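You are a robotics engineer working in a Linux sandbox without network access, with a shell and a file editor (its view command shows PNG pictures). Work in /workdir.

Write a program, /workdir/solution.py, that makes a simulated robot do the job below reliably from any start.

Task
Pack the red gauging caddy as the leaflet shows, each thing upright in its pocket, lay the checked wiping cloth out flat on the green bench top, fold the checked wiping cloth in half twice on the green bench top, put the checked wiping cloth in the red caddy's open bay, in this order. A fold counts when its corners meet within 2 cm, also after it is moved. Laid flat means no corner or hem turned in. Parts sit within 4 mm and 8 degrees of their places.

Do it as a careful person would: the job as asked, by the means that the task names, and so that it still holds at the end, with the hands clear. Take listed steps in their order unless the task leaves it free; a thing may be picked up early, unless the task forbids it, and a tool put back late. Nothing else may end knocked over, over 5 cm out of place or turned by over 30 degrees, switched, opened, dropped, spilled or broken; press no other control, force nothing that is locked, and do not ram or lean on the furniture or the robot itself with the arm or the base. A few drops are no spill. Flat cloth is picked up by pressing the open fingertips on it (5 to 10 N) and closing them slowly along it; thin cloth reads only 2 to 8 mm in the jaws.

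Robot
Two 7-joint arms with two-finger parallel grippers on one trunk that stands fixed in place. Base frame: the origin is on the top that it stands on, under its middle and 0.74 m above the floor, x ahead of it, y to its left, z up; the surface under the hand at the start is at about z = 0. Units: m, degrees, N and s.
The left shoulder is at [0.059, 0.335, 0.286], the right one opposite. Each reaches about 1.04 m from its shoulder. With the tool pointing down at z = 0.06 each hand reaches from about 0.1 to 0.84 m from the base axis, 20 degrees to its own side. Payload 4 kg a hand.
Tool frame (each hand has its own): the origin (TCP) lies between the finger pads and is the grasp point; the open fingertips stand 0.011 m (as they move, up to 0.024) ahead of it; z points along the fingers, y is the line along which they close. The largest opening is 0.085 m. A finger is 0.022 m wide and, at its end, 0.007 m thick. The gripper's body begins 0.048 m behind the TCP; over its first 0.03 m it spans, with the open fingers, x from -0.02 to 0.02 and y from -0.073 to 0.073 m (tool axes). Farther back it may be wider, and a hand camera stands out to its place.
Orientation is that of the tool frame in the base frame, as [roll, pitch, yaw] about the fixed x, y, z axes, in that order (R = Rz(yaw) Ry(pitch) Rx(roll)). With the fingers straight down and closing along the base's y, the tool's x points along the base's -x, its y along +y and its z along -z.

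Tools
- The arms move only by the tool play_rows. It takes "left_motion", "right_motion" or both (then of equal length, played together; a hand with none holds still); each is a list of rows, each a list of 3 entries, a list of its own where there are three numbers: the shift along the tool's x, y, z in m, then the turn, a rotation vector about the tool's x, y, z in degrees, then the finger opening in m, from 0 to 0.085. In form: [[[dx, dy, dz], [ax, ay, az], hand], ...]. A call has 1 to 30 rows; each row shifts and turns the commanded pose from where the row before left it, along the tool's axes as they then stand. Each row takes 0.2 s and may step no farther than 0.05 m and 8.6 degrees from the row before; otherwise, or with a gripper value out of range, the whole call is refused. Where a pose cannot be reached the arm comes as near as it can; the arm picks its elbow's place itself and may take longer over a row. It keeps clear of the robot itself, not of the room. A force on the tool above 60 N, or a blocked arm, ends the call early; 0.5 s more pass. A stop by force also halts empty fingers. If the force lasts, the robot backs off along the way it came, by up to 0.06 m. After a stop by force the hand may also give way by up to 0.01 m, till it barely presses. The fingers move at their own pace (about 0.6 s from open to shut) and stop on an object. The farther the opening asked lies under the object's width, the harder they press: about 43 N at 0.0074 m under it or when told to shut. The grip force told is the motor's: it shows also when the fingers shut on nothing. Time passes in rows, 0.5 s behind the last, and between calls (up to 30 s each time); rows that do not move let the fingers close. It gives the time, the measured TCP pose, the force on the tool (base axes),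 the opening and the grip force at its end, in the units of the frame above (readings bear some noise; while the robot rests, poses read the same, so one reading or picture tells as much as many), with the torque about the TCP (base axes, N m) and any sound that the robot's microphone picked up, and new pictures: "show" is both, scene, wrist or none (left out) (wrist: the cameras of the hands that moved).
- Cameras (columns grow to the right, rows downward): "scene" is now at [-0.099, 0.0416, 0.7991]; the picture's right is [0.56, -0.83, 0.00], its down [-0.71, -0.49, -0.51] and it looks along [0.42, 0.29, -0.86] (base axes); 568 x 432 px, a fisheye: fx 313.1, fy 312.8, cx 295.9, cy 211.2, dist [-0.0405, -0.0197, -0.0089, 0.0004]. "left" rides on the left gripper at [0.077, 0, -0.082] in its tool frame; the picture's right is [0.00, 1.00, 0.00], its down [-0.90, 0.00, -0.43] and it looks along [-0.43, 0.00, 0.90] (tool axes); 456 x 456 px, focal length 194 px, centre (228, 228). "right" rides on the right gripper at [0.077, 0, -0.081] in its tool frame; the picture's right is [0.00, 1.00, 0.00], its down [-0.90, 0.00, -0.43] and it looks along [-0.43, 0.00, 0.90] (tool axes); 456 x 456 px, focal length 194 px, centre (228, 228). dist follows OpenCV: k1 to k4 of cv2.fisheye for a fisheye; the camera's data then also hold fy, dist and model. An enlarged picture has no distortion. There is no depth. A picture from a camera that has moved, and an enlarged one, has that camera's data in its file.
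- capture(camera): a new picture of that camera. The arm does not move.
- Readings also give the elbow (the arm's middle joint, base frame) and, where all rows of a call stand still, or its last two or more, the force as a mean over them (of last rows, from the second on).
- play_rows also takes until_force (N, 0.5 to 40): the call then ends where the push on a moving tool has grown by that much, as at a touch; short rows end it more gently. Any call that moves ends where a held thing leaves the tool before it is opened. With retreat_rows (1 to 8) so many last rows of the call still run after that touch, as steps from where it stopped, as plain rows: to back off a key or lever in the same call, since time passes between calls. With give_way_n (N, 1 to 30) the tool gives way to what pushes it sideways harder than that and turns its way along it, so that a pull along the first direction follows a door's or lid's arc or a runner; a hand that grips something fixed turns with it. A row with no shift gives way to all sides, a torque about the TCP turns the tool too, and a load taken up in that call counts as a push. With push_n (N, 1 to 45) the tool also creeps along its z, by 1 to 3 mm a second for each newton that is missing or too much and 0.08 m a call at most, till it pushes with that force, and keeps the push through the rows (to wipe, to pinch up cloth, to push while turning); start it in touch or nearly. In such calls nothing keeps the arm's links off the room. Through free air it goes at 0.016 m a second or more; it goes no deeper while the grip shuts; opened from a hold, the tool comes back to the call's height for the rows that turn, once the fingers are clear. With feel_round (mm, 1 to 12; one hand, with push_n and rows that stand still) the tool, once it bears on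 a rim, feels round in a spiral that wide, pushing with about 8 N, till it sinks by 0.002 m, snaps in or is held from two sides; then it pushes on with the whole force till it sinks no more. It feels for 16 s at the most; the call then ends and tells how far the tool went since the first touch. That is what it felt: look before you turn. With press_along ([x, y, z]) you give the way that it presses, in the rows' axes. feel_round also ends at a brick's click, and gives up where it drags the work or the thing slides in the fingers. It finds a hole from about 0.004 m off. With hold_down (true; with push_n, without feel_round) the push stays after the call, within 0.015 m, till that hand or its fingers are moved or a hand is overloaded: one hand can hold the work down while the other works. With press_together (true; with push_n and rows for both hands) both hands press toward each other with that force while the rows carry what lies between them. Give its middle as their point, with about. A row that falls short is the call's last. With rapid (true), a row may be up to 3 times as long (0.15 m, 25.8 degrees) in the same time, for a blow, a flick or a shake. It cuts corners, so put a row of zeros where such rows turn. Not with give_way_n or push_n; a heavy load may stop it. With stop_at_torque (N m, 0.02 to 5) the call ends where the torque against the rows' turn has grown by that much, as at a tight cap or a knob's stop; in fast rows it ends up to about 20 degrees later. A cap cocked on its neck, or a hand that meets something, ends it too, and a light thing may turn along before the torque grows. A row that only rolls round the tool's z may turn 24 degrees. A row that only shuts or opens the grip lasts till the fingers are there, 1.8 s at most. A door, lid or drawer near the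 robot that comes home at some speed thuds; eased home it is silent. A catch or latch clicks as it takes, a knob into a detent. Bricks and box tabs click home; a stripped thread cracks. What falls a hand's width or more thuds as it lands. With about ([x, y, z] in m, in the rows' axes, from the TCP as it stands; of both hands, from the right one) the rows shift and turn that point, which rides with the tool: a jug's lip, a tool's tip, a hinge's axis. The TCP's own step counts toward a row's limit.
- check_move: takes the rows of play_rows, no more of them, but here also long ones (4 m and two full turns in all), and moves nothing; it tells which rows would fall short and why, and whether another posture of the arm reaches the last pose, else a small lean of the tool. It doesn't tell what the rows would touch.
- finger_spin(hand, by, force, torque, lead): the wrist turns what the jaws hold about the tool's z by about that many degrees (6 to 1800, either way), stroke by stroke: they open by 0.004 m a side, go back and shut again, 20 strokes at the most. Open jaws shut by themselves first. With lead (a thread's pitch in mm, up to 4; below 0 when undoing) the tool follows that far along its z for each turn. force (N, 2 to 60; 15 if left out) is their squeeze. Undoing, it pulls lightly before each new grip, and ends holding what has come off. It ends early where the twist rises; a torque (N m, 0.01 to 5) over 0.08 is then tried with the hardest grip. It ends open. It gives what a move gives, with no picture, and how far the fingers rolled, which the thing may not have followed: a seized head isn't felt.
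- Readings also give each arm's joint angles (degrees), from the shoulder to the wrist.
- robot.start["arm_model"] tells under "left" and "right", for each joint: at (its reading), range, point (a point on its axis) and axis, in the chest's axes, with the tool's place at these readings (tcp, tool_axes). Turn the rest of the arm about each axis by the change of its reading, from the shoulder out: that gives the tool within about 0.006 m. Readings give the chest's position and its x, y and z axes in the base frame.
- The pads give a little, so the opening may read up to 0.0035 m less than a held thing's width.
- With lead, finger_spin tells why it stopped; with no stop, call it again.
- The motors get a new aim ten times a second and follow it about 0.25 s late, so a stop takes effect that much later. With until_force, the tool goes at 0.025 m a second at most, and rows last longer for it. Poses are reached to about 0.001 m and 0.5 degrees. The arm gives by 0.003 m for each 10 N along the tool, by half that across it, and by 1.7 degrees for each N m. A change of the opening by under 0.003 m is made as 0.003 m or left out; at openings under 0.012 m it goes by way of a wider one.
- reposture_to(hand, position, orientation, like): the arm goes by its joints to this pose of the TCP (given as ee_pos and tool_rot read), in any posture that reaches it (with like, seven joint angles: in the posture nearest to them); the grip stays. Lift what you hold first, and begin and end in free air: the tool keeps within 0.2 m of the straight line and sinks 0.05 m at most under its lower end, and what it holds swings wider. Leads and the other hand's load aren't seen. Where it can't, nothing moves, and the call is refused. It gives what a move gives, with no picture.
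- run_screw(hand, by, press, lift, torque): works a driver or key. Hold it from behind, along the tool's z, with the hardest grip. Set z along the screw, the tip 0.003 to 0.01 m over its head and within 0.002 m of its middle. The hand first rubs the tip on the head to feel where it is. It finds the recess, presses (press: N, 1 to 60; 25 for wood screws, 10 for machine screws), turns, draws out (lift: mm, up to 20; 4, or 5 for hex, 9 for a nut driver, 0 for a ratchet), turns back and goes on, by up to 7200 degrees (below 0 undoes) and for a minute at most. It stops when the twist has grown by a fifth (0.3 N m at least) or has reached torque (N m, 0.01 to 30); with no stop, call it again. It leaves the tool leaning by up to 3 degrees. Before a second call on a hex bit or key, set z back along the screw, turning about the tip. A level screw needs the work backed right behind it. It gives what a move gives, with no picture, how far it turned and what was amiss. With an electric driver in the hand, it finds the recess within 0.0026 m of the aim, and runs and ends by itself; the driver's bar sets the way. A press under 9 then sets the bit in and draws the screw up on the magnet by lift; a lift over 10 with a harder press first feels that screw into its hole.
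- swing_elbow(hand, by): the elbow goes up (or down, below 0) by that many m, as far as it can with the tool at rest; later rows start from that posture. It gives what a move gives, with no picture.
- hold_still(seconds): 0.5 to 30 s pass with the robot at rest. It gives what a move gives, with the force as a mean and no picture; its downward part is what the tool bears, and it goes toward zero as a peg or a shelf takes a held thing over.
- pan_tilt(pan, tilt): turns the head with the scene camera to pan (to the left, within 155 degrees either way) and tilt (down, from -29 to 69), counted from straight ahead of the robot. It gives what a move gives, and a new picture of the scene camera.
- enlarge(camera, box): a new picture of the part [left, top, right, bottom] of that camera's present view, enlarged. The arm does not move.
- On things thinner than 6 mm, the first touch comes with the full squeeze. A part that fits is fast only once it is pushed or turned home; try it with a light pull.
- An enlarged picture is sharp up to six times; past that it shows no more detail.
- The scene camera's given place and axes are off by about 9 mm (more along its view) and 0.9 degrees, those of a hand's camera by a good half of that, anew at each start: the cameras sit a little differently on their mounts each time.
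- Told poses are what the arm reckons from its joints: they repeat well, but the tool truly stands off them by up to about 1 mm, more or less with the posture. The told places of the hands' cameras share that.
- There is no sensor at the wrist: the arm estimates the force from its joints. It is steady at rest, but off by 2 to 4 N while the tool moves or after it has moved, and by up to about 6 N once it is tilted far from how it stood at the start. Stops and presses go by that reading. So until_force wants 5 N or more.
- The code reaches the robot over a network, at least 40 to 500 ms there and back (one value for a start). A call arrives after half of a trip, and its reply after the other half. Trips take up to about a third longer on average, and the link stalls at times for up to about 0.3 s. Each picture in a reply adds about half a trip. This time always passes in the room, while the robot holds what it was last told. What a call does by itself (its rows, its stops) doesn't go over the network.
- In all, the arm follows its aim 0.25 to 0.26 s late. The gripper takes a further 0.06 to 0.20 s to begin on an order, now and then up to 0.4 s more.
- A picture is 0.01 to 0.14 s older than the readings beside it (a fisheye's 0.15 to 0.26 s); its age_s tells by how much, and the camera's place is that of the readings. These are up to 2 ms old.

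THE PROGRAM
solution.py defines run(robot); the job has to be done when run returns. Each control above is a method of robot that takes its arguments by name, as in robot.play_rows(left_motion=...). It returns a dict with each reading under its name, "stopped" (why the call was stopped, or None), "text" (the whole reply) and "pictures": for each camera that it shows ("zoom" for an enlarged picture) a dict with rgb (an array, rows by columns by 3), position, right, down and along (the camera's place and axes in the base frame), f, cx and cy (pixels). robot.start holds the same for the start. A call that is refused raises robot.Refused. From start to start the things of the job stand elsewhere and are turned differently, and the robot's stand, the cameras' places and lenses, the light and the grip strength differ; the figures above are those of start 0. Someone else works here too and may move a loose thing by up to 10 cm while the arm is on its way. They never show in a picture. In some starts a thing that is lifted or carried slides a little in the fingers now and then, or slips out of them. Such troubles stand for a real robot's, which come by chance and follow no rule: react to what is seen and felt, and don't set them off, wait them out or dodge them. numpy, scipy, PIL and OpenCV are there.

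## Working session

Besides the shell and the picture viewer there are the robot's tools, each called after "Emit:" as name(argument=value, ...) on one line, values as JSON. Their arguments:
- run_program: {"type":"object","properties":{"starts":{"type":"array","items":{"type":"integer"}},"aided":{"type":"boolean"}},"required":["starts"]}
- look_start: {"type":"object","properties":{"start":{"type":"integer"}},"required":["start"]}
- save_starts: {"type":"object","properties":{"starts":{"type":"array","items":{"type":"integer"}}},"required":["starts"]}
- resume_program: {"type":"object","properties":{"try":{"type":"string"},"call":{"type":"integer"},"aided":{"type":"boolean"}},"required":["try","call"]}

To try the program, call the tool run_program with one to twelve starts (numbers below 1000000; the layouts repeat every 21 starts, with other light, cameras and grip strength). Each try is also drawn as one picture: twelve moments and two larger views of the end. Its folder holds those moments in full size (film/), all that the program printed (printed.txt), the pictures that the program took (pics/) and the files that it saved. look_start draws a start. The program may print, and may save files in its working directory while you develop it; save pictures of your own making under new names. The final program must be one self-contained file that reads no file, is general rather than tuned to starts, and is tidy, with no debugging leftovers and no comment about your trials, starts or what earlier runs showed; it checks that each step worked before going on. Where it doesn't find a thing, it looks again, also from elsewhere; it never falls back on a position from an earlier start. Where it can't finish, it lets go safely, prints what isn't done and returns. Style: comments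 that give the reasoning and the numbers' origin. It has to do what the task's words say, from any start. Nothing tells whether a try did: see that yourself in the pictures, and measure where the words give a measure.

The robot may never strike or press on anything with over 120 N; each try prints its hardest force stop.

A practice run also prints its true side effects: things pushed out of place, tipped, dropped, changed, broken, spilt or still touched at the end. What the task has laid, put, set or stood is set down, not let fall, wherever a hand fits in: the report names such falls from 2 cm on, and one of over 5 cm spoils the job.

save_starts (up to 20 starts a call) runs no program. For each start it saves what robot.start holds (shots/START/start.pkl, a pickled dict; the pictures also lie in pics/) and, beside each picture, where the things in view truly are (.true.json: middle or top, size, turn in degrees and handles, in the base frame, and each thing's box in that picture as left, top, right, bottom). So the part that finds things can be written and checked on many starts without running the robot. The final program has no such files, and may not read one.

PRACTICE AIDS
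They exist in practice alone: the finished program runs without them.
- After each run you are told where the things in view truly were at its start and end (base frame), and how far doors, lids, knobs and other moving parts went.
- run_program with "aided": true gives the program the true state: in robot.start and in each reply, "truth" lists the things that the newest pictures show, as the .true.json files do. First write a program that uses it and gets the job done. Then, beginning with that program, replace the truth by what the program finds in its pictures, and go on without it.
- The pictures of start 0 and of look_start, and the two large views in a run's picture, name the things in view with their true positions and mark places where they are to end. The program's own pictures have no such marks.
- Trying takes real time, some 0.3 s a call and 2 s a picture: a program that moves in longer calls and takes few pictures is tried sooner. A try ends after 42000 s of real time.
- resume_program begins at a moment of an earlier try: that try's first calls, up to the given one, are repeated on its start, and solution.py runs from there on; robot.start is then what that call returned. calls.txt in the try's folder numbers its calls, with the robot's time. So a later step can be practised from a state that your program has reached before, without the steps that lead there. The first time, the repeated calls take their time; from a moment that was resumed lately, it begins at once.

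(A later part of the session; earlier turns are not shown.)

```bash
cd /workdir && cat pl.sh cl.sh && for s in 88 89 90 93 94 96 97 98 99 100 101 102; do echo "--- $s"; grep -hE "VAR|DROPPED|NO DROP|GIVEUP|Traceback|Error|PACKED|DONE|stand_up|examine|real" runs/030_start$s/log.txt | cut -c1-170; done
```

```text
#!/bin/bash
# pl.sh batch start [regex]  compact log
grep -v "TRUE dip bottle" runs/$1_start$2/log.txt | grep -E "${3:-.}" | sed -E 's/stopped in row ([0-9]+) \((left|right) hand\): the force on the tool changed.*/F-stop r\1/; s/; the commanded pose.*//; s/stopped in row ([0-9]+) \((left|right) hand\)/r\1/; s/,0\.0>/>/g; s/ +/ /g' | cut -c1-${W:-150}
#!/bin/bash
# cl.sh batch start from-tag [regex]
sed -n "/== $3/,\$p" runs/$1_start$2/log.txt | grep -v "TRUE dip" | grep -E "${4:-.}" | sed -E 's/ +/ /g' | cut -c1-${W:-170}
--- 88
  0.0 VAR 4
163.7 DROPPED water paste tub any top toward 177 152.8,-118.3,64.4
187.9 examine water paste tub 209.7,-126.7,0.0 True water paste tub (208.6,-126.8,0.0 y0.0) err -1.4,0.2,0.0 tilt 0 yaw 51.0
306.5 DROPPED cased thermometer any top toward 26 190.1,-30.1,92.4
350.9 examine cased thermometer 177.1,-96.6,0.0 True cased thermometer/F0 (175.5,-98.0,0.0 y12.0) err -1.2,-0.4,1.0 tilt 89 yaw -83.0
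411.8 examine cased thermometer 195.5,82.0,0.0 True cased thermometer (193.1,82.4,0.0 y0.0) err -1.9,0.4,0.0 tilt 0 yaw -48.0
411.8 stand_up <cased thermometer 175.5,-98.0,0.0> [] -> True
433.6 PACKED
665.4 DONE
665.4 real 2922.3122980594635
--- 89
  0.0 VAR 3
148.6 DROPPED dip tape side top toward 9 -8.0,96.4,73.0
177.5 examine dip tape -79.3,122.4,0.0 True dip tape/F0 (-76.6,121.3,0.0 y111.5) err 0.6,-0.7,0.0 tilt 90 yaw -67.0
248.0 examine dip tape -256.6,61.3,0.0 True dip tape (-256.7,61.6,0.0 y29.0) err 0.3,-0.4,0.0 tilt 0 yaw -150.0
248.0 stand_up <dip tape -76.6,121.3,0.0> [] -> True
355.2 examine water paste tub 48.3,205.5,0.0 True water paste tub (49.7,204.7,0.0 y0.0) err 0.7,-0.3,0.0 tilt 0 yaw -30.0
478.7 DROPPED safety torch any top toward 74 191.8,36.6,81.0
505.9 examine safety torch 161.7,17.2,0.0 True safety torch/F0 (163.1,18.8,0.0 y84.2) err -0.4,0.1,1.0 tilt 88 yaw -94.0
558.1 examine safety torch 183.1,158.8,0.0 True safety torch/F0 (150.0,175.2,0.0 y110.9) err -1.3,0.8,1.0 tilt 88 yaw 4.0
558.1 stand_up <safety torch 163.1,18.8,0.0> [] -> True
614.7 examine safety torch 290.0,35.2,0.0 True safety torch/F0 (288.6,35.9,0.0 y269.1) err -1.3,-0.3,1.0 tilt 88 yaw 173.0
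614.7 stand_up <safety torch 150.0,175.2,0.0> [] -> True
668.8 examine safety torch 308.6,-104.1,0.0 True safety torch (309.5,-107.2,0.0 y0.0) err 0.5,-0.2,0.0 tilt 0 yaw 101.0
668.8 stand_up <safety torch 288.6,35.9,0.0> [] -> True
721.7 PACKED
971.1 DONE
971.1 real 3671.9587614536285
--- 90
  0.0 VAR 0
 74.6 DROPPED dip bottle any top toward 30 211.5,60.1,67.3
102.0 examine dip bottle 201.9,135.1,0.0 True dip bottle (202.5,134.4,0.0 y0.0) err -0.5,0.4,-0.5 tilt 0 yaw 74.0
116.0 examine dip bottle 215.3,81.4,0.0 True dip bottle/F0 (215.4,80.2,0.0 y32.0) err 0.3,0.7,0.0 tilt 90 yaw 122.0
198.3 examine dip bottle 275.4,-179.8,0.0 True dip bottle (275.1,-181.2,0.0 y0.0) err -0.9,-1.2,-0.5 tilt 0 yaw -16.0
198.3 stand_up <dip bottle 215.4,80.2,0.0> [] -> True
289.6 examine water paste tub 384.4,-37.2,0.0 True water paste tub (384.6,-38.8,0.0 y0.0) err -0.4,0.2,0.0 tilt 0 yaw 109.0
324.9 DROPPED water paste tub any top toward -161 342.5,-83.2,77.6
346.5 examine water paste tub 362.4,-30.8,0.0 True water paste tub (362.5,-32.7,0.0 y0.0) err -0.5,0.3,0.0 tilt 0 yaw 121.0
493.2 examine cased thermometer 115.2,-15.1,0.0 True cased thermometer (113.6,-17.2,4.0 y0.0) err -2.4,0.8,0.0 tilt 0 yaw -131.0
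537.3 examine cased thermometer 166.9,48.8,0.0 True cased thermometer/F0 (158.4,52.2,0.0 y48.0) err -5.1,4.2,-12.0 tilt 101 yaw 128.0
588.8 examine cased thermometer 178.4,192.2,0.0 True cased thermometer/F0 (151.1,244.8,0.0 y122.0) err 0.7,1.0,1.0 tilt 89 yaw -150.0
588.8 stand_up <cased thermometer 158.4,52.2,0.0> [] -> True
634.8 examine cased thermometer 211.1,64.8,0.0 True cased thermometer/F0 (213.3,64.9,0.0 y208.0) err 0.3,-0.9,1.0 tilt 89 yaw -59.0
634.8 stand_up <cased thermometer 151.1,244.8,0.0> [] -> True
698.7 examine cased thermometer 153.3,164.9,0.0 True cased thermometer (151.8,164.1,0.0 y0.0) err -3.2,0.1,0.0 tilt 0 yaw 123.0
698.7 stand_up <cased thermometer 213.3,64.9,0.0> [] -> True
727.9 PACKED
922.3 GIVEUP the cloth does not lie flat
922.3 real 3351.6887443065643
--- 93
  0.0 VAR 11
234.6 DROPPED safety torch any top toward -87 230.9,155.0,77.6
256.4 examine safety torch 264.5,177.6,0.0 True safety torch/F0 (264.6,175.5,0.0 y280.1) err 1.7,0.2,1.0 tilt 88 yaw 13.0
305.6 examine safety torch 284.6,-4.5,0.0 True safety torch (283.0,-6.6,0.0 y0.0) err 1.0,0.4,0.0 tilt 0 yaw 11.0
305.6 stand_up <safety torch 264.6,175.5,0.0> [] -> True
351.4 DROPPED cased thermometer any top toward 35 163.3,-47.4,92.7
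401.4 examine cased thermometer 174.2,-140.1,0.0 True cased thermometer/F0 (175.5,-145.7,0.0 y24.0) err 1.3,-0.5,1.0 tilt 89 yaw 112.0
459.2 examine cased thermometer 155.5,114.3,0.0 True cased thermometer (154.7,115.8,0.0 y0.0) err 0.7,-0.2,0.0 tilt 0 yaw -140.0
459.2 stand_up <cased thermometer 175.5,-145.7,0.0> [] -> True
481.9 PACKED
647.2 GIVEUP the cloth's fold is not neat
647.2 real 2489.543024301529
--- 94
  0.0 VAR 5
219.0 DROPPED fuel paste tub any top toward -70 -64.5,263.7,63.1
244.9 examine fuel paste tub -22.2,322.3,0.0 True fuel paste tub/F0 (-26.4,327.8,0.0 y137.3) err 0.8,-1.1,0.5 tilt 89 yaw 46.0
254.1 GIVEUP the fallen fuel paste tub cannot be reached
284.4 GIVEUP the cloth is out of the left hand's reach
284.4 real 1047.9781985282898
--- 96
  0.0 VAR 10
 90.5 DROPPED dip bottle any top toward 52 219.3,3.7,68.2
123.8 examine dip bottle 167.6,37.0,0.0 True dip bottle/F0 (169.1,35.6,0.0 y78.0) err 1.1,-1.1,0.0 tilt 90 yaw 167.0
204.7 Traceback (most recent call last):
    try: w.pack(); log('PACKED')
    if not (fallen and self.stand_up(fallen[0], failed_fallen)):
  File "solution.py", line 1579, in stand_up
TypeError: 'NoneType' object is not subscriptable
452.1 DONE
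452.1 real 2181.8901567459106
--- 97
  0.0 VAR 7
156.5 examine dip tape 159.2,256.4,0.0 True dip tape (157.8,257.5,0.0 y45.9) err -0.2,1.5,0.0 tilt 0 yaw 46.0
288.3 examine dip weight 212.3,-49.9,0.0 True dip weight/F0 (207.6,-50.2,0.0 y225.4) err -1.3,-0.1,0.0 tilt 90 yaw -45.0
353.0 examine dip weight 307.6,-110.2,0.0 True dip weight (308.2,-110.7,0.0 y0.0) err -0.8,0.3,0.0 tilt 0 yaw 34.0
353.0 stand_up <dip weight 207.6,-50.2,0.0> [] -> True
390.2 examine dip weight 253.1,-88.9,0.0 True dip weight/F0 (247.2,-88.8,0.0 y198.6) err -0.6,0.7,0.0 tilt 90 yaw 108.0
433.3 examine dip weight 227.2,91.2,0.0 False
433.3 stand_up <dip weight 247.2,-88.8,0.0> [] -> False
455.0 examine dip weight 251.3,-88.7,0.0 True dip weight/F0 (245.8,-88.7,0.0 y198.9) err -1.1,0.8,0.0 tilt 90 yaw 108.0
508.9 examine dip weight 225.8,91.3,0.0 True dip weight (226.3,91.1,0.0 y0.0) err -0.7,0.1,0.0 tilt 0 yaw -26.0
508.9 stand_up <dip weight 245.8,-88.7,0.0> [] -> True
601.9 DROPPED cased thermometer any top toward -2 97.9,-92.7,92.7
646.2 examine cased thermometer 72.6,-94.7,0.0 True cased thermometer/F0 (67.9,-93.9,0.0 y352.0) err 0.2,2.1,1.0 tilt 89 yaw -95.0
696.4 examine cased thermometer 167.9,-193.9,0.0 True cased thermometer (167.5,-192.7,0.0 y0.0) err -0.5,0.3,0.0 tilt 0 yaw 94.0
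696.4 stand_up <cased thermometer 67.9,-93.9,0.0> [] -> True
732.0 PACKED
956.1 DONE
956.1 real 3535.417697429657
--- 98
  0.0 VAR 6
212.9 DROPPED dip weight any top toward 67 234.9,27.0,63.7
234.7 examine dip weight 211.6,16.7,0.0 True dip weight/F0 (209.2,15.3,0.0 y73.3) err -0.1,0.0,0.0 tilt 90 yaw 163.0
291.3 examine dip weight 189.2,-204.7,0.0 True dip weight (189.7,-204.8,0.0 y0.0) err -0.3,0.2,0.0 tilt 0 yaw -35.0
291.3 stand_up <dip weight 209.2,15.3,0.0> [] -> True
337.2 DROPPED safety torch any top toward 90 240.1,-45.9,78.0
354.2 examine safety torch 340.5,-80.8,0.0 True safety torch/F0 (339.3,-82.4,0.0 y76.4) err 0.2,-0.0,1.0 tilt 88 yaw -11.0
403.3 examine safety torch 239.3,57.6,0.0 True safety torch (237.4,59.5,0.0 y0.0) err -0.6,-0.5,0.0 tilt 0 yaw 90.0
403.3 stand_up <safety torch 339.3,-82.4,0.0> [] -> True
447.5 PACKED
673.2 DONE
673.2 real 2774.9121568202972
--- 99
  0.0 VAR 1
 86.3 DROPPED dip bottle any top toward -176 185.4,-125.8,68.2
129.8 examine dip bottle 182.3,-37.2,0.0 True dip bottle/F0 (179.0,-36.4,0.0 y184.0) err 0.7,0.9,0.0 tilt 90 yaw -87.0
229.4 examine dip bottle 199.0,-176.4,0.0 True dip bottle/F0 (200.6,-176.0,0.0 y62.0) err 1.4,-0.2,0.0 tilt 90 yaw 150.0
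229.4 stand_up <dip bottle 179.0,-36.4,0.0> [] -> True
261.5 Traceback (most recent call last):
    try: w.pack(); log('PACKED')
    if not (fallen and self.stand_up(fallen[0], failed_fallen)):
  File "solution.py", line 1574, in stand_up
526.4 DONE
526.4 real 2353.065986394882
--- 100
  0.0 VAR 9
157.2 DROPPED dip tape side top toward 91 134.7,194.5,76.6
182.9 examine dip tape 189.0,116.8,0.0 True dip tape/F0 (187.7,116.8,0.0 y-2.1) err -0.5,0.9,0.0 tilt 90 yaw 87.0
252.7 examine dip tape 327.7,-63.2,0.0 True dip tape (329.1,-64.0,0.0 y149.8) err -0.9,0.0,0.0 tilt 0 yaw -30.0
252.7 stand_up <dip tape 187.7,116.8,0.0> [] -> True
359.0 DROPPED dip weight any top toward 91 299.4,77.3,65.8
384.9 examine dip weight 107.5,59.1,0.0 True dip weight/F0 (106.2,59.0,0.0 y97.1) err -0.3,0.6,0.0 tilt 90 yaw 7.0
434.3 examine dip weight 206.2,119.0,0.0 True dip weight/F0 (143.4,160.2,0.0 y120.1) err -0.4,1.4,0.0 tilt 90 yaw 30.0
434.3 stand_up <dip weight 106.2,59.0,0.0> [] -> True
487.3 examine dip weight 243.4,60.2,0.0 True dip weight/F0 (226.3,61.3,0.0 y90.1) err -0.7,0.9,0.0 tilt 90 yaw 0.0
487.3 stand_up <dip weight 143.4,160.2,0.0> [] -> True
538.2 examine dip weight 166.3,161.3,0.0 True dip weight/F0 (170.1,158.8,0.0 y111.5) err -1.3,0.7,0.0 tilt 90 yaw 21.0
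538.2 stand_up <dip weight 226.3,61.3,0.0> [] -> True
593.3 examine dip weight 270.1,58.8,0.0 True dip weight/F0 (269.3,61.6,0.0 y299.8) err 0.2,1.4,0.0 tilt 90 yaw -150.0
593.3 stand_up <dip weight 170.1,158.8,0.0> [] -> True
667.4 examine dip weight 409.3,-78.4,0.0 True dip weight (411.5,-79.8,0.0 y0.0) err 0.5,0.2,0.0 tilt 0 yaw -176.0
667.4 stand_up <dip weight 269.3,61.6,0.0> [] -> True
748.4 PACKED
919.9 GIVEUP the cloth's fold is not neat
919.9 real 3187.152127981186
--- 101
  0.0 VAR 2
144.7 DROPPED dip tape flat top toward -131 241.8,0.5,67.7
168.0 examine dip tape 253.5,-12.6,0.0 True dip tape/F0 (253.6,-14.6,0.0 y257.8) err 0.3,0.5,0.0 tilt 90 yaw 177.0
230.4 examine dip tape 273.6,-154.6,0.0 True dip tape (271.4,-155.0,0.0 y89.8) err -0.6,0.0,0.0 tilt 0 yaw 89.0
230.4 stand_up <dip tape 253.6,-14.6,0.0> [] -> True
314.2 DROPPED fuel paste tub any top toward -54 199.6,132.8,68.0
340.8 examine fuel paste tub 206.8,145.2,0.0 True fuel paste tub/F0 (209.9,139.0,0.0 y310.9) err 0.0,0.2,0.5 tilt 89 yaw -139.0
408.0 examine fuel paste tub 69.9,159.0,0.0 True fuel paste tub (70.6,158.4,0.0 y0.0) err 0.6,0.4,0.0 tilt 0 yaw -123.0
408.0 stand_up <fuel paste tub 209.9,139.0,0.0> [] -> True
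476.2 examine dip weight 143.0,218.5,0.0 True dip weight/F0 (142.2,216.9,0.0 y270.9) err 0.1,0.3,0.0 tilt 90 yaw -179.0
503.5 stand_up <dip weight 142.2,216.9,0.0> [] -> False
520.9 examine dip weight 85.0,175.8,0.0 True dip weight/F0 (84.1,174.3,0.0 y252.7) err -0.6,0.5,0.0 tilt 90 yaw 163.0
571.2 examine dip weight 184.1,154.3,0.0 True dip weight/F0 (183.5,155.7,0.0 y210.1) err 0.3,0.9,0.0 tilt 90 yaw 120.0
571.2 stand_up <dip weight 84.1,174.3,0.0> [G(left tip2 sl8 tilt-28 450>0 m31.0)] -> True
626.0 examine dip weight 243.5,95.7,0.0 True dip weight/F0 (292.2,92.4,0.0 y39.3) err 0.8,0.6,0.0 tilt 90 yaw -51.0
626.0 stand_up <dip weight 183.5,155.7,0.0> [G(left tip2 sl8 tilt-28 450>0 m31.0)] -> True
687.2 examine dip weight 272.2,-47.6,0.0 True dip weight/F0 (273.7,-48.6,0.0 y149.6) err -0.5,0.2,0.0 tilt 90 yaw 60.0
687.2 stand_up <dip weight 292.2,92.4,0.0> [G(left tip2 sl8 tilt-28 450>0 m31.0)] -> True
767.4 examine dip weight 293.7,-188.6,0.0 True dip weight (294.2,-190.1,0.0 y0.0) err 0.2,-0.1,0.0 tilt 0 yaw -72.0
767.4 stand_up <dip weight 273.7,-48.6,0.0> [G(left tip2 sl8 tilt-28 450>0 m31.0)] -> True
870.4 PACKED
1129.7 DONE
1129.7 real 4123.964910268784
--- 102
  0.0 VAR 8
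159.2 NO DROP
207.1 DROPPED water paste tub any top toward -170 107.2,147.6,61.3
231.2 examine water paste tub 160.6,153.7,0.0 True water paste tub (157.9,154.8,0.0 y0.0) err -0.1,-0.2,0.0 tilt 0 yaw 25.0
403.4 PACKED
665.3 DONE
665.3 real 2790.4769418239594
```

```bash
cd /workdir && sed -n 1,400p src/p3.py
```

```text
# ---------------------------------------------------------------- what stands where

# The hand's camera and the middle of its free view, in the tool's axes: the palm
# hides what lies more than 36 degrees from the tool's z.
CAMERA_AT, CAMERA_AIM = np.array([0.077, 0.0, -0.082]), unit([-0.25, 0.0, 1.0])
# The head's pole: its foot and its bracket, as seen from the hands' cameras.
POLE_AXIS = np.array([-0.02, 0.0, 0.0])
POLE_FOOT, POLE_BRACKET = (0.05, 0.05), (0.078, 0.028, 0.135)


def hand_balls(opening):
    """Balls (x, y, z, radius) in the tool's axes that outline the hand."""
    tip, inner = fingertip(opening), opening / 2
    knuckle = 0.03 + 0.365 * opening
    balls = [(0, 0, -0.07, 0.024), (0, 0, -0.105, 0.04), (0.05, 0, -0.11, 0.025), (0.085, 0, -0.092, 0.03)]
    balls += [(0, 0, -back, 0.048) for back in (0.14, 0.18, 0.22, 0.265, 0.31)]
    for side in (-1, 1):
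        for back, thick in ((0, 0.008), (0.012, 0.014), (0.024, 0.014), (0.036, 0.016)):
            balls += [(x, side * y, tip - back, 0) for x in (-0.011, 0, 0.011) for y in (inner, inner + thick)]
        for back in (0.05, 0.065, 0.08):
            balls += [(x, side * knuckle, tip - back, 0.012) for x in (-0.004, 0.004)]
            balls += [(x, side * knuckle / 2, tip - back - 0.005, 0.012) for x in (-0.008, 0.008)]
    return np.array(balls)


def crowding(hand, point):
    """How far the straight arm to a point comes within 0.15 of the head's pole."""
    start, line = flat(SHOULDER[hand]), flat(point - SHOULDER[hand])
    nearest = start + line * np.clip((POLE_AXIS - start) @ line / (line @ line), 0, 1)
    return max(0.0, 0.15 - length(nearest - POLE_AXIS))


def outside(*gaps):
    """The distance to a box-like body, from the gaps to it along its axes."""
    gaps = np.array(gaps)
    return np.linalg.norm(np.maximum(gaps, 0), axis=0) + np.minimum(gaps.max(0), 0)


def cylinder_gap(points, at, radius, top):
    return outside(np.linalg.norm((points - at)[..., :2], axis=-1) - radius, points[..., 2] - at[2] - top)


def box_gap(points, place, half_x, half_y, top):
    x, y, z = np.moveaxis(place.local(points), -1, 0)
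    return outside(abs(x) - half_x, abs(y) - half_y, z - top)


@dataclass(eq=False)
class Thing:
    kind: Kind
    place: Place
    packed: bool = False

    def gap(self, points):
        if not self.kind.round:
            return box_gap(points, self.place, *abs(self.kind.body).max(0))
        return np.min([cylinder_gap(points, self.place.at, *tier) for tier in self.kind.tiers], 0)


class Room:
    """What the robot has found so far, and how near a hand would come to it."""

    def __init__(self, bench, caddy, leaflet):
        self.bench, self.caddy, self.leaflet = bench, caddy, leaflet
        self.holder = None
        self.things = []

    def move_caddy(self, caddy):
        for thing in self.things:
            if thing.packed:
                thing.place = Place(caddy.world(self.caddy.local(thing.place.at)), caddy.yaw)
        self.caddy = caddy

    def leaflet_gap(self, points):
        x, y, z = np.moveaxis(self.leaflet.local(points), -1, 0)
        (front, _), (ridge, top), (back, _) = LEAFLET_SIDE
        normal = unit([top, front - ridge])
        side = np.max([(y - front) * normal[0] + z * normal[1], back - y, z - top], 0)
        return outside(abs(x) - LEAFLET_HALF, side)

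    def gaps(self, points, but=None, caddy=True):
        """Each point's distance to the nearest thing other than `but`."""
        origin = Place(np.zeros(3))
        gaps = [points[..., 2], points @ self.bench.v - self.bench.wall, self.leaflet_gap(points),
                cylinder_gap(points, origin.at, *POLE_FOOT), box_gap(points, origin, *POLE_BRACKET),
                cylinder_gap(points, POLE_AXIS, 0.03, 0.8)]
        gaps += [cylinder_gap(points, flat(SHOULDER[hand]), 0.052, 0.35) for hand in HANDS]
        gaps += [thing.gap(points) for thing in self.things if thing is not but]
        if caddy:
            gaps.append(box_gap(points, self.caddy, CADDY_SIZE[0] / 2, CADDY_SIZE[1] / 2, CADDY_SIZE[2]))
        if self.holder is not None:
            gaps.append(cylinder_gap(points, self.holder, HOLDER_RADIUS, HOLDER_HEIGHT))
        return np.min(gaps, 0)

    def clearance(self, points, rots, balls, low=False, **options):
        """The least gap of these balls, for each of the tool's poses. With `low` the
        fingertips and the load are meant to be down at the bench top."""
        middles = np.asarray(points)[:, None] + balls[:, :3] @ np.swapaxes(rots, 1, 2)
        if low:
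            middles[..., 2] = np.maximum(middles[..., 2], 0.012)
        return (self.gaps(middles, **options) - balls[:, 3]).min(1)

    def route(self, hand, start, goal, balls, but=None):
        """A way from one pose to another: up, round the arm's base in an arc, and
        down. The arc is raised, or bent in or out, and the hand is turned early or
        late, by as little as a clearance of 0.02 asks."""
        (point, rot), (end, end_rot) = start, goal
        (heading, lean), (end_heading, end_lean) = heading_and_lean(rot), heading_and_lean(end_rot)
        first, last = flat(point - SHOULDER[hand]), flat(end - SHOULDER[hand])
        turns = wrist_turn(hand, point, heading), wrist_turn(hand, end, end_heading)
        share = np.linspace(0, 1, 3 + int(max(length(last - first) / 0.03, abs(turns[1] - turns[0]) / 20)))
        angles = bearing(first) + wrap(bearing(last) - bearing(first)) * share
        radii = np.interp(share, (0, 1), (length(first), length(last)))
        slope = np.interp(share, (0, 1), (point[2], end[2]))
        rots = {pace: np.array([attitude(angle + np.interp(part, (0, 1), turns), lean + (end_lean - lean) * part)
                                for angle, part in zip(angles, np.interp(share, pace, (0, 1)))])
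                for pace in ((0, 1), (0, 0.6), (0.4, 1))}
        ends = self.clearance([point, end], np.array([rot, end_rot]), balls, but=but)
        wanted, best = min(0.02, ends.min() - 0.002), (-np.inf, None)
        options = itertools.product(np.arange(min(point[2], end[2]), 0.56, 0.025), (0, 0.05, -0.05, 0.1, -0.1), rots)
        for height, bend, pace in sorted(options, key=lambda o: o[0] + abs(o[1]) + 0.02 * (o[2] != (0, 1))):
            points = flat(SHOULDER[hand]) + towards(angles).T * (radii + bend * np.sin(np.pi * share))[:, None]
            points[:, 2] = np.maximum(height, slope)
            gap = self.clearance(points, rots[pace], balls, but=but).min()
            wrists = np.linalg.norm(points - rots[pace][:, :, 2] * WRIST_TO_TCP - SHOULDER[hand], axis=1)
            gap -= max(0, WRIST_RANGE[0] - 0.01 - wrists.min(), wrists.max() - WRIST_RANGE[1] - 0.015)
            if gap > best[0]:
                best = (gap, list(zip(points, rots[pace])))
            if gap >= wanted:
                break
        return [(at, turned, None) for at, turned in best[1][:-1:2] + [best[1][-1], goal]]


class Worker:
    """The robot in its room: travelling, parking and finding the rigid things."""

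    def __init__(self, rig):
        self.rig = rig
        self.room = None
        self.thermometer_spot = None  # where it was stood up, if it has fallen

    def travel(self, hand, point, rot, opening=None):
        """Take the empty hand to a pose, clear of everything. Where the arm falls
        short, it starts once more from its parking place, untwisted."""
        rig = self.rig
        opening = rig.asked[hand] if opening is None else opening
        for again in (False, True):
            for _ in range(2):
                way = self.room.route(hand, rig.pose(hand), (point, rot), hand_balls(opening))
                stop = rig.move(hand, [(at, turned, opening) for at, turned, _ in way])
                if LEFT_THE_TOOL not in (stop or ""):
                    break
            if stop or again or rig.is_at(hand, point, 0.012):
                break
            # On that way the tool may sink by 0.05, and the leaflet is 0.265 high.
            rig.rise(hand, 0.36)
            if rig.pose(hand)[0][2] > 0.32:
                rig.untwist(hand, *self.parking(hand))
        return rig.is_at(hand, point, 0.012)

    def parking(self, hand):
        """Out of the other arm's way and out of the scene camera's view of the things:
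        the left hand beyond the bench's edge, the right one high along the wall."""
        angle, radius, height, lean = (15, 0.45, 0.36, 0) if hand == "left" else (0, 0.7, 0.72, 75)
        outward = towards(self.room.bench.yaw + angle)
        return (flat(SHOULDER[hand]) + outward * radius + UP * height,
                attitude(bearing(-outward), -outward * lean))

    def is_parked(self, hand):
        return self.rig.is_at(hand, self.parking(hand)[0], 0.02)

    def park(self, hand):
        point, rot = self.parking(hand)
        if (self.is_parked(hand) or self.travel(hand, point, rot)) and self.rig.is_twisted(hand):
            self.rig.untwist(hand, point, rot)

    def viewpoint(self, hand, target, distance, turn=180):
        """The pose from which the hand's camera sees a point, that far off."""
        heading, lean = bearing(target - SHOULDER[hand]) + turn, NO_LEAN
        for _ in range(4):
            rot = attitude(heading, lean)
            point = target - rot @ (CAMERA_AT + CAMERA_AIM * distance)
            if in_reach(hand, point, rot):
                break
            lean = lean_to_reach(hand, point) * 1.1
        return point, rot

    def find_furniture(self, wide):
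        """The bench, the caddy and the leaflet in a picture of the scene camera."""
        bench = find_bench(wide)
        if bench is None:
            return None
        view = TopView(wide, bench.corners().mean(0), 0.8, 0.0025)
        caddy, leaflet = find_caddy(view), find_leaflet(view, bench)
        return Room(bench, caddy, leaflet) if caddy and leaflet else None

    def get_bearings(self):
        """Clear the view, find the furniture, and calibrate all three cameras."""
        rig = self.rig
        bench = find_bench(rig.picture("scene", rig.last["pictures"]["scene"]))
        if bench is None:
            bench = find_bench(self.turn_head(20))
        if bench is None:
            raise GiveUp("the green bench top was not found")
        # Nothing else is known yet, so the hands pass well above the leaflet's 0.265.
        self.room = Room(bench, None, None)
        for hand in HANDS:
            rig.rise(hand, 0.34)
            rig.move(hand, [(*self.parking(hand), OPEN)])
        for pan in (20, 45, 0, 70):
            wide = self.turn_head(pan)
            self.room = self.find_furniture(wide)
            if self.room:
                break
        else:
            raise GiveUp("the caddy or the leaflet was not found")
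        block_corners = self.room.caddy.world(BLOCK_MIDDLE + patch((-0.13, 0.13), (-0.11, 0.11), 0, 2))
        close = rig.look_closely("scene", wide, block_corners)
        for hand in ("right", "left"):
            self.park(OTHER[hand])
            self.calibrate_hand(hand)
        # Scatter of the scene camera's mount, as the robot's data sheet gives it.
        rig.mount["scene"], _, _ = calibrate([close], self.room.caddy, [0.006, 0.006] + [0.012] * 4, True)
        wide.correct(rig.mount["scene"])
        better = self.find_furniture(wide)
        if better:
            self.room.bench, self.room.leaflet = better.bench, better.leaflet

    def turn_head(self, pan):
        self.rig.last = self.rig.robot.pan_tilt(pan=pan, tilt=69)
        return self.rig.look("scene")

    def calibrate_hand(self, hand):
        """Two near views from opposite sides fix the camera's offset; a farther
        one parts its shift from its tilt."""
        rig, room = self.rig, self.room
        for extra in (0, 30):
            pictures = []
            for turn, distance in ((255, 0.245), (165, 0.34), (75, 0.245)):
                middle = room.caddy.world(BLOCK_MIDDLE)
                self.travel(hand, *self.viewpoint(hand, middle, distance, turn + extra), OPEN)
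                around = room.caddy.world(BLOCK_MIDDLE + patch((-0.11, 0.11), (-0.085, 0.085), 0, 2))
                pictures.append(rig.look_closely(hand, rig.look(hand), around))
            error, caddy, agreeing = calibrate(pictures, room.caddy, [0.004, 0.004, 0.008, 0.008, 0.008, 0.008])
            if agreeing > 0.6:
                # The scene camera saw the leaflet with much the same error as the caddy.
                room.leaflet = room.leaflet.moved((caddy.at - room.caddy.at)[:2])
                rig.mount[hand], room.caddy = error, caddy
                return
        raise GiveUp("the caddy's pockets were not found")

    def spot(self, view, kind):
        """Where things of this kind seem to be on the bench, and how well each fits."""
        room, in_holder = self.room, kind is THERMOMETER and self.thermometer_spot is None
        for place, share in sightings(view, kind, HOLDER_FLOOR * in_holder):
            free = min(room.leaflet_gap(place.at + UP * 0.02),
                       box_gap(place.at, room.caddy, CADDY_SIZE[0] / 2, CADDY_SIZE[1] / 2, 1.0))
            if in_holder:
                # Other things are white too; only this one rises from a black holder.
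                holder = place.world(rings((0.017, 0.02), (0.017, HOLDER_HEIGHT - HOLDER_FLOOR)))
                share *= ((view.read(view.light, holder) < -0.5).mean() > 0.6
                          and view.read(view.bench(), place.world(rings((0.04, 0.02)))).mean() > 0.15)
            elif kind is THERMOMETER:
                share *= length(place.at - self.thermometer_spot) < 0.02
            if free > 0:
                yield place, share

    def observe(self, view, least):
        """Bring the loose things up to date from a view. One whose place shows bare
        bench is forgotten, and where two kinds claim a patch the better fit has it."""
        room, bare = self.room, view.bench()
        room.things = [thing for thing in room.things if thing.packed or view.read(
            bare, thing.place.world(thing.kind.painted * [0.6, 0.6, 0.95])).mean() < 0.85]
        standing = [thing.kind for thing in room.things if not (thing.packed or thing.kind.fallen)]
        found = [(share, kind, place) for kind in dict.fromkeys(self.missing() + standing)
                 for place, share in self.spot(view, kind) if share > least]
        claimed = []
        for _, kind, place in sorted(found, key=lambda sighting: -sighting[0]):
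            outline = hull(view.cells(place.world(kind.painted)))
            if any(overlap(outline, other) > 0.25 for other in claimed):
                continue
            claimed.append(outline)
            near = [thing for thing in room.things if length(flat(thing.place.at - place.at)) < 0.025]
            if not near and kind in self.missing():
                room.things.append(Thing(kind, place))
            elif near and near[0].kind is kind:
                near[0].place = place
            else:
                continue
            if kind is THERMOMETER and self.thermometer_spot is None:
                room.holder = flat(place.at)

    def missing(self):
        kinds = [kind for kind, _, _ in POCKETS]
        for thing in self.room.things:
            kinds.remove(thing.kind.upright)
        return kinds

    def patches(self):
        """The middles of the bench's parts, from the caddy's near side on."""
        bench = self.room.bench
        return [bench.at(self.room.caddy.at @ bench.u + shift, np.interp(share, (0, 1), (bench.wall, bench.edge)))
                for shift in (-0.25, 0.1, -0.55, 0.45) for share in (0.7, 0.3)]

    def scene_views(self):
        for hand in HANDS:
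            self.park(hand)
        wide = self.rig.look("scene")
        for centre in self.patches():
            close = self.rig.look_closely("scene", wide, centre + patch((-0.17, 0.17), (-0.17, 0.17), 0.04, 2))
            yield TopView(close, centre, 0.32, 0.001)

    def hand_views(self):
        for centre, hand in itertools.product(self.patches()[:4], HANDS):
            if length(flat(centre - SHOULDER[hand])) > 0.25:
                self.park(OTHER[hand])
                self.travel(hand, *self.viewpoint(hand, centre, 0.42), OPEN)
                yield TopView(self.rig.look(hand), centre, 0.35, 0.001)

    def strays(self, view, kind):
        """Where something of this kind seems to stand or lie, apart from the known things."""
        known = np.any([view.silhouette(thing.place.world(thing.kind.body)) for thing in self.room.things]
                       + [~view.seen], 0)
        return [(share, Thing(rest, place)) for rest in [kind] + FALLEN[kind] for place, share in self.spot(view, rest)
                if view.read(known, place.world(rest.painted), 1.0).mean() < 0.5]

    def look_at(self, point, distance, side):
        """A close view of a point from above, and a little from that side or the opposite one."""
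        options = []
        for hand, turn in itertools.product(HANDS, range(60, 301, 30)):
            back = -towards(bearing(point - SHOULDER[hand]) + turn)
            at, rot = self.viewpoint(hand, point + back * 0.04, distance, turn)
            gap = self.room.clearance([at], np.array([rot]), hand_balls(OPEN))[0]
            merit = (min(gap, 0.02) + 0.01 * abs(back @ side) - 0.02 * rot[2, 2] - 0.1 * crowding(hand, at)
                     - 0.00002 * abs(turn - 180) + 0.002 * (not self.is_parked(hand)))
            options.append((merit, hand, at, rot))
        for _, hand, at, rot in sorted(options, key=lambda option: -option[0])[:4]:
            self.park(OTHER[hand])
            if self.travel(hand, at, rot, OPEN):
                break
        close = self.rig.look_closely(hand, self.rig.look(hand), point + rings((0.3 * distance, 0), (0.03, 0.13)))
        return TopView(close, point, 0.2, 0.0005)

    def examine(self, kind, point):
        """Find a thing near a point and tell how it rests; from afar a lying thing can
        look like a standing one. The second view is from its thinner side."""
        side = NO_LEAN
        for distance, least in ((0.36, 0.45), (0.26, 0.6)):
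            found = [stray for stray in self.strays(self.look_at(point, distance, side), kind) if stray[0] > least]
            if not found:
                return False
            thing = max(found, key=lambda stray: stray[0])[1]
            point = flat(thing.place.at)
            side = towards(thing.place.yaw + 90 * np.ptp(thing.kind.body, axis=0)[:2].argmin())
        self.room.things.append(thing)
        return True

    def search(self, views):
        """Examine the likeliest patches of each missing thing's colour."""
        for kind in self.missing():
            hints = sorted((hint for view in views for hint in self.strays(view, kind)), key=lambda hint: -hint[0])
            tried = []
            for share, hint in hints:
                if share > 0.3 and len(tried) < 3 and all(length(hint.place.at - at) > 0.06 for at in tried):
                    tried.append(hint.place.at)
                    if self.examine(kind, flat(hint.place.at)):
                        break

    def survey(self, first=False):
        """Find all loose things afresh: by the scene camera, and what it misses by the
        hands' cameras. Later on, whatever is not where it was may have fallen over."""
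        room = self.room
        before, room.things = room.things, [thing for thing in room.things if thing.packed]
        for source, least in ((self.scene_views, 0.72), (self.hand_views, 0.62)):
            if self.missing():
                views = []
                for view in source():
                    views.append(view)
                    self.observe(view, least)
                    if not self.missing():
                        break
                if not first:
                    room.things = [thing for thing in room.things if any(
                        old.kind is thing.kind and length(old.place.at - thing.place.at) < 0.01 for old in before)]
                    self.search(views)
                    before = before + room.things


# ---------------------------------------------------------------- packing

CARRY_HEIGHT = 0.11  # of a carried thing's foot: over all but the thermometer
SQUEEZE = 0.008      # asked under a thing's width: the jaws' full 43 N
TILTS = (0, 15, -15, 28, -28, 40, -40)


@dataclass
class Grip:
    """How a thing is taken and put in. The tool leans the same way at both ends,
```

```bash
cd /workdir && sed -n 400,780p src/p3.py
```

```text
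    """How a thing is taken and put in. The tool leans the same way at both ends,
    about its closing line, so the pads stay upright and so does the thing."""
    hand: str
    tip: float      # height of the fingertips over the thing's foot
    width: float
    slack: float    # room on each side of the thing on the way down
    tilt: float
    taking: float = 0.0
    putting: float = 0.0
    merit: float = 0.0
    shift: float = 0.0  # of the jaws along a fallen thing

    @property
    def opening(self):
        return self.width + 2 * self.slack

    def resembles(self, other):
        return ((self.hand, self.tilt, self.shift) == (other.hand, other.tilt, other.shift)
                and abs(wrap(self.taking - other.taking)) < 40)

    def pose(self, foot, heading):
        """The thing's axis crosses the pads' middle line 0.01 from their tips."""
        rot = attitude(heading, towards(heading) * self.tilt)
        height = self.tip - 0.01 * rot[2, 2] + 0.011 * abs(rot[2, 0])
        return foot + UP * height + rot[:, 2] * (0.01 - fingertip(self.width)), rot

    def on(self, thing):
        """The pose in which the thing is taken."""
        return self.pose(thing.place.world([self.shift, 0, 0]), self.taking)

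    def approach(self, thing, heading):
        """The TCP's places for the last look, just over the thing, and at the grip."""
        point, rot = self.pose(thing.place.world([self.shift, 0, 0]), heading)
        over = point + UP * (thing.kind.height + 0.01 - self.tip)
        back = (max(0.125, thing.kind.height + 0.045) - self.tip) / rot[2, 2]
        return [point + rot[:, 2] * back, over, point], rot

    def loaded_balls(self, thing):
        """The hand's balls with those of the thing that it holds."""
        point, rot = self.on(thing)
        load = (thing.place.world(thing.kind.body) - point) @ rot
        return np.vstack([hand_balls(self.width), np.column_stack([load, np.zeros(len(load))])])


class Packer(Worker):
    """Puts the things into their pockets, in the leaflet's order."""

    def seat(self, step):
        """Where the foot of that step's thing belongs."""
        return self.room.caddy.world(flat(POCKETS[step][1]) + UP * POCKET_FLOOR)

    def rate(self, grip, headings, stations, balls, **options):
        """The clearance at each heading, or -1 where the arm cannot follow."""
        ways = [stations(heading) for heading in headings]
        rots = np.array([rot for _, rot in ways])
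        gaps = np.min([self.room.clearance(points, rots, balls, **options)
                       for points in zip(*[points for points, _ in ways])], 0)
        fine = [all(in_reach(grip.hand, point, rot) and 30 < wrist_turn(grip.hand, point, heading) < 330
                    for point in points) for (points, rot), heading in zip(ways, headings)]
        return np.where(fine, gaps, -1.0)

    def taking_gaps(self, thing, grip, headings):
        return self.rate(grip, headings, lambda heading: grip.approach(thing, heading),
                         hand_balls(grip.opening), but=thing, low=thing.kind.fallen)

    def grips(self, thing, step):
        """The ways to move a thing to its pocket. Clearance counts up to 0.012;
        beyond that an upright hand, a free arm and short moves decide."""
        kind, seat, found = thing.kind, self.seat(step), []
        for hand, (rank, (tip, width)), tilt in itertools.product(HANDS, enumerate(kind.grips), TILTS):
            grip = Grip(hand, tip, width, 0.004, tilt)
            takes = puts = np.arange(0.0, 360.0, 15.0)
            if not kind.round:
                square = np.array([90, 270] if width < SLOT_LENGTH / 2 else [0, 180])
                takes, puts = thing.place.yaw + square, self.room.caddy.yaw + square

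            def lowering(heading):
                point, rot = grip.pose(seat, heading)
                return [point + UP * CARRY_HEIGHT, point], rot

            # The fingertips end just over the block by design, so it is left out.
            put = self.rate(grip, puts, lowering, hand_balls(grip.opening), but=thing, caddy=False)
            turns = [np.array([wrist_turn(hand, at, heading) for heading in headings])
                     for at, headings in ((thing.place.at, takes), (seat, puts))]
            cost = (0.002 * rank + 0.0001 * abs(tilt) + 0.002 * self.is_parked(hand) + 0.1 * crowding(hand, thing.place.at)
                    + 0.00001 * (abs(turns[0][:, None] - turns[1][None]) + abs(turns[0][:, None] - 180)))
            for slack in (0.007, 0.004) if put.max() > 0 else ():
                gaps = np.minimum(self.taking_gaps(thing, Grip(hand, tip, width, slack, tilt), takes)[:, None], put)
                merit = np.where(gaps > 0.001, np.minimum(gaps, 0.012) + slack / 2 - cost, -1)
                for _ in range(2):
                    i, j = np.unravel_index(merit.argmax(), merit.shape)
                    if merit[i, j] > -1:
                        found.append(Grip(hand, tip, width, slack, tilt, takes[i], puts[j], merit[i, j]))
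                    merit[abs(wrap(takes - takes[i])) < 50] = -1
        return found

    def carrying(self, thing, grip, start, goal):
        """The way from a pose to where the held thing hangs over its goal."""
        over = (goal[0] + UP * CARRY_HEIGHT, goal[1])
        return self.room.route(grip.hand, start, over, grip.loaded_balls(thing), but=thing)

    def arm_agrees(self, thing, grip, goal):
        """Whether the robot confirms the whole move, with 0.012 to spare toward its trunk."""
        rig = self.rig
        points, rot = grip.approach(thing, grip.taking)
        lifted = points[-1] + UP * CARRY_HEIGHT
        way = self.room.route(grip.hand, rig.pose(grip.hand), (points[0], rot), hand_balls(OPEN))[::2]
        way += [(point, rot, None) for point in points + [lifted + unit(flat(POLE_AXIS - lifted)) * 0.012]]
        way += self.carrying(thing, grip, (lifted, rot), goal)[::2]
        return rig.can_follow(grip.hand, way + [(*goal, None)])

    def make_room_for(self, hand):
        self.park(OTHER[hand])
        if self.rig.is_twisted(hand):
            self.park(hand)

    def plan(self, step, failed):
        """The thing and the best grip for a step, unlike those that have failed."""
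        options = [(thing, grip) for thing in self.room.things
                   if thing.kind is POCKETS[step][0] and not thing.packed for grip in self.grips(thing, step)]
        options.sort(key=lambda option: -option[1].merit)
        refused = list(failed)
        for hand in dict.fromkeys(grip.hand for _, grip in options):
            self.make_room_for(hand)
            for thing, grip in options:
                if grip.hand == hand and not any(map(grip.resembles, refused)):
                    if self.arm_agrees(thing, grip, grip.pose(self.seat(step), grip.putting)):
                        return thing, grip
                    refused.append(grip)
        return None, None

    def confirm(self, thing, grip):
        """Look down from the hand: update the things around, and measure this one."""
        rig = self.rig
        wide = rig.look(grip.hand)
        view = TopView(wide, thing.place.at, 0.22, 0.001)
        self.observe(view, 0.8)
        if thing in self.room.things:
            close = rig.look_closely(grip.hand, wide, thing.place.world(rings((0.04, 0), (0.03, thing.kind.height))))
            middle = view.points(view.cells(thing.place.at + UP * thing.kind.height * 0.7))
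            for place, share in self.spot(TopView(close, middle, 0.11, 0.0004), thing.kind):
                if share > 0.68 and length(place.at - thing.place.at) < 0.02:
                    thing.place = place
                    if not thing.kind.round:
                        grip.taking += wrap(4 * (place.yaw - grip.taking)) / 4
                    return True
        return False

    def holds(self, grip):
        """The pads give by up to 0.0035; empty jaws would close by the whole squeeze."""
        return -0.005 < self.rig.width(grip.hand) - grip.width < 0.005

    def take(self, thing, grip):
        rig, hand = self.rig, grip.hand
        (_, over, point), rot = grip.approach(thing, grip.taking)
        rig.move(hand, [(over + UP * 0.01, rot, grip.opening), (over, rot, None), (over, rot, None)])
        rig.move(hand, [(point, rot, None)], step=0.02, until_force=6.0)
        if rig.is_at(hand, point, 0.004):
            rig.jaws(hand, [grip.width + 0.003, grip.width - SQUEEZE, grip.width - SQUEEZE])
            if self.holds(grip):
                rig.move(hand, [(point + UP * 0.03, rot, None), (point + UP * CARRY_HEIGHT, rot, None)], step=0.025)
                return True
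            rig.jaws(hand, [grip.opening] * 3)
        rig.rise(hand, over[2] + 0.03)
        return False

    def carry(self, thing, grip, goal):
        """Bring the held thing over its goal. A slide in the fingers may stop the
        move as a slip does; the jaws' width tells which it was."""
        rig, hand = self.rig, grip.hand
        for _ in range(3):
            if not self.holds(grip):
                return False
            way = self.carrying(thing, grip, rig.pose(hand), goal)
            if not rig.move(hand, way, step=0.04):
                return self.holds(grip) and rig.is_at(hand, way[-1][0], 0.01)
        return False

    def see_caddy(self, hand, span):
        """Measure the caddy's place anew from where the hand is; False if it is not there."""
        rig, room = self.rig, self.room
        around = room.caddy.world(BLOCK_MIDDLE + patch((-0.1, 0.1), (-0.08, 0.08), 0, 2))
        filled = sum(thing.packed for thing in room.things)
        caddy, agreeing = locate_caddy(rig.look_closely(hand, rig.look(hand), around), room.caddy, filled, span)
        # One picture is good to about 0.0015, so a smaller shift is no news.
        if agreeing > 0.25 and length(caddy.world(BLOCK_MIDDLE) - room.caddy.world(BLOCK_MIDDLE)) > 0.002:
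            room.move_caddy(caddy)
        return agreeing > 0.25

    def find_again(self, doubtful=None):
        """After a mishap: the caddy and every loose thing, afresh."""
        room = self.room
        for hand in HANDS:
            self.park(hand)
        room.things = [thing for thing in room.things if thing is not doubtful]
        caddy = find_caddy(TopView(self.rig.look("scene"), room.caddy.at, 0.4, 0.0025))
        if caddy and length(caddy.world(BLOCK_MIDDLE) - room.caddy.world(BLOCK_MIDDLE)) > 0.015:
            room.move_caddy(caddy)
            self.travel("left", *self.viewpoint("left", caddy.world(BLOCK_MIDDLE), 0.27), OPEN)
            self.see_caddy("left", 0.03)
        self.survey()

    def put_in(self, grip, step):
        """Lower the thing until it bears. The pockets have under 0.0005 of play, so
        where it lands on the rim the hand feels for the hole."""
        rig, hand = self.rig, grip.hand
        point, rot = grip.pose(self.seat(step), grip.putting)
        depth = BLOCK_TOP - POCKET_FLOOR

        def is_in():
            return rig.pose(hand)[0][2] - point[2] < depth / 2

        rig.move(hand, [(point + UP * (depth + 0.02), rot, None)], step=0.025)
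        rig.move(hand, [(point - UP * 0.005, rot, None)], step=0.02, until_force=6.0)
        for spiral in (4, 8):
            if not is_in() and self.holds(grip):
                rig.jaws(hand, [rig.asked[hand]] * 3, push_n=12, feel_round=spiral,
                         press_along=(rot.T @ -UP).tolist())
        return is_in()

    def let_go(self, grip, kind):
        rig, hand = self.rig, grip.hand
        rig.jaws(hand, [grip.width + 0.008] * 3)
        point, rot = rig.pose(hand)
        clear = point + UP * (kind.height - grip.tip + 0.015)
        rig.move(hand, [(clear, rot, None), (clear + UP * 0.05, rot, OPEN)], step=0.025)

    def set_down(self, thing, grip, goal):
        """Set a thing that is still held down at a pose, or as near as the arm gets,
        and free the hand. A first touch in mid-air is the force reading's drift."""
        rig, hand, level = self.rig, grip.hand, goal[0][2]
        if self.holds(grip):
            rig.rise(hand, level + CARRY_HEIGHT)
            self.carry(thing, grip, goal)
        for _ in range(2):
            point = rig.pose(hand)[0]
            if self.holds(grip) and point[2] > level + 0.005:
                rig.move(hand, [(flat(point) + UP * (level - 0.005), None, None)], step=0.02, until_force=6.0)
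        self.let_go(grip, thing.kind.upright)

    def is_seated(self, hand, step):
        """Whether the step's thing shows at its pocket's place, sunk to the floor."""
        rig, kind, seat = self.rig, POCKETS[step][0], self.seat(step)
        close = rig.look_closely(hand, rig.look(hand), seat + rings((0.04, 0.03), (0.03, kind.height)))
        return any(share > 0.55 and length(place.at - seat) < 0.008 for place, share
                   in sightings(TopView(close, seat, 0.13, 0.0005, BLOCK_TOP), kind, POCKET_FLOOR, BLOCK_TOP))

    def move_thing(self, thing, grip, step, insist):
        """From over the measured thing to its pocket. False where it must be tried anew."""
        if not self.take(thing, grip):
            return False
        if not (self.carry(thing, grip, grip.pose(self.seat(step), grip.putting))
                and (self.see_caddy(grip.hand, 0.015) or insist) and self.put_in(grip, step)):
            self.set_down(thing, grip, grip.on(thing))
            return False
        self.let_go(grip, thing.kind)
        thing.place, thing.packed = Place(self.seat(step), self.room.caddy.yaw), True
        for turn in (180, 100, 260):
            if self.is_seated(grip.hand, step):
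                return True
            self.travel(grip.hand, *self.viewpoint(grip.hand, thing.place.at, 0.3, turn), OPEN)
        # The hand has felt it go in, so it counts as packed unless it turns up elsewhere.
        self.find_again(thing)
        lost = thing.kind in self.missing()
        self.room.things += [thing] * lost
        return lost

    def pickups(self, thing):
        """The grips on a fallen thing that have room, best first, each with whether a
        quarter turn of the hand then stands it up. For that the hand must lean
        toward the thing's top; the others serve to lay it where there is room."""
        (tip, across), size, found = thing.kind.grips[0], thing.kind.upright.height, []
        holds = [(turn, across, shift * size) for turn in (0, 180) for shift in (0, -0.25, 0.2)]
        if size < OPEN - 0.016:
            holds += [(turn, size, -0.05 * size) for turn in (90, 270)]
        for hand, (turn, width, shift), tilt in itertools.product(HANDS, holds, TILTS + (52, -52)):
            rights = shift == 0 and tilt * towards(turn)[0] > 0
            for slack in (0.008, 0.004):
                grip = Grip(hand, tip, width, slack, tilt, thing.place.yaw + turn, shift=shift)
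                gap = self.taking_gaps(thing, grip, [grip.taking])[0]
                if gap > 0.001:
                    grip.merit = (min(gap, 0.012) + slack / 2 - 0.1 * crowding(hand, thing.place.at)
                                  + (0.015 if rights else -0.0001 * abs(tilt) - 0.1 * abs(shift)))
                    found.append((grip, rights))
                    break
        return sorted(found, key=lambda option: -option[0].merit)

    def free_spots(self, near):
        """Places on the bare bench top with their merit: room all round, and a short way."""
        for hand in HANDS:
            self.park(hand)
        view = TopView(self.rig.look("scene"), near, 0.5, 0.004)
        room_round = ndimage.distance_transform_edt(view.closed(view.bench(), 0.008))[::10, ::10] * view.cell
        spots = [(spot, min(free, 0.09) - 0.1 * length(spot - near))
                 for spot, free in zip(view.grid[::10, ::10].reshape(-1, 3), room_round.ravel())
                 if free > 0.04 and min(length(flat(spot - base)) for base in (POLE_AXIS, *SHOULDER.values())) > 0.17]
        return sorted(spots, key=lambda spot: -spot[1])[:60]

    def landings(self, thing, grip, rights, spots):
        """Up to three poses, each with its spot, that leave a fallen thing standing,
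        or lying so that it can be stood up next."""
        kind, hand, found = thing.kind, grip.hand, []
        start = grip.on(thing)
        point, rot = thing.place.local(start[0]), yawed(-thing.place.yaw) @ start[1]
        if rights:
            point, rot = (point - kind.foot) @ kind.turn, kind.turn.T @ rot
        for (spot, merit), yaw in itertools.product(spots, range(0, 360, 30)):
            at, turned = spot + yawed(yaw) @ point, yawed(yaw) @ rot
            twist = abs(wrist_turn(hand, at, heading_and_lean(turned)[0]) - 180)
            if twist < (100 if rights else 140) and all(in_reach(hand, at + UP * up, turned) for up in (0, CARRY_HEIGHT)):
                found.append((merit - 0.0002 * twist - 0.5 * crowding(hand, at), (at, turned), Place(spot, yaw)))
        balls, following = grip.loaded_balls(thing), Grip(hand, *kind.grips[0], 0.008, -15)

        def has_room(goal, place):
            if self.room.clearance([goal[0]], goal[1][None], np.vstack([balls, hand_balls(OPEN)]), low=True, but=thing) < 0.008:
                return False
            if not rights and self.taking_gaps(Thing(kind, place), following, [place.yaw + 180]) < 0.008:
                return False
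            points, rots, _ = zip(*self.carrying(thing, grip, (start[0] + UP * CARRY_HEIGHT, start[1]), goal))
            return self.room.clearance(points, np.array(rots), balls, but=thing).min() > 0.002

        found.sort(key=lambda landing: -landing[0])
        return itertools.islice(((goal, place.at) for _, goal, place in found[:120:2] if has_room(goal, place)), 3)

    def stand_up(self, thing, failed):
        """Stand a fallen thing on a free spot, or lay it there if that is all that the
        room round it allows. False where it was not found there afterwards."""
        spots = self.free_spots(thing.place.at)
        options = ((grip, goal, spot, rights) for grip, rights in self.pickups(thing)[:30]
                   if not any(map(grip.resembles, failed)) for goal, spot in self.landings(thing, grip, rights, spots))
        grip, goal, spot, rights = next((option for option in options if self.arm_agrees(thing, *option[:2])), [None] * 4)
        if grip is None:
            raise GiveUp("the fallen %s cannot be reached" % thing.kind.name)
        (lookout, _, _), rot = grip.approach(thing, grip.taking)
        taken = self.travel(grip.hand, lookout, rot, OPEN) and self.take(thing, grip)
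        if taken:
            self.set_down(thing, grip, goal)
            if rights and thing.kind.upright is THERMOMETER:
                self.thermometer_spot = spot
        else:
            failed.append(grip)
        self.park(grip.hand)
        self.room.things.remove(thing)
        return taken and self.examine(thing.kind.upright, spot)

    def pack_step(self, step):
        kind, failed, failed_fallen, mishaps = POCKETS[step][0], [], [], 0
        for _ in range(12):
            thing, grip = self.plan(step, failed)
            if thing is None:
                failed = []
                fallen = [thing for thing in self.room.things if thing.kind in FALLEN[kind]]
                if not (fallen and self.stand_up(fallen[0], failed_fallen)):
                    self.find_again()
                continue
            (lookout, _, _), rot = grip.approach(thing, grip.taking)
            self.travel(grip.hand, lookout, rot, OPEN)
            planned = thing.place.at
            if not self.confirm(thing, grip):
                # If it has been moved but is still in view, it is known anew by now.
                if thing in self.room.things:
                    failed.append(grip)
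                    self.find_again(thing)
            elif length(thing.place.at - planned) < 0.015:
                if (self.taking_gaps(thing, grip, [grip.taking])[0] < 0.001
                        or not self.arm_agrees(thing, grip, grip.pose(self.seat(step), grip.putting))):
                    failed.append(grip)
                elif self.move_thing(thing, grip, step, insist=mishaps > 0):
                    return
                else:
                    mishaps += 1
                    failed += [grip] * (mishaps > 1)
                    self.find_again(thing)
        raise GiveUp("the %s is not in its pocket" % kind.name)

    def pack(self):
        self.survey(first=True)
        for step in range(len(POCKETS)):
            self.pack_step(step)
```

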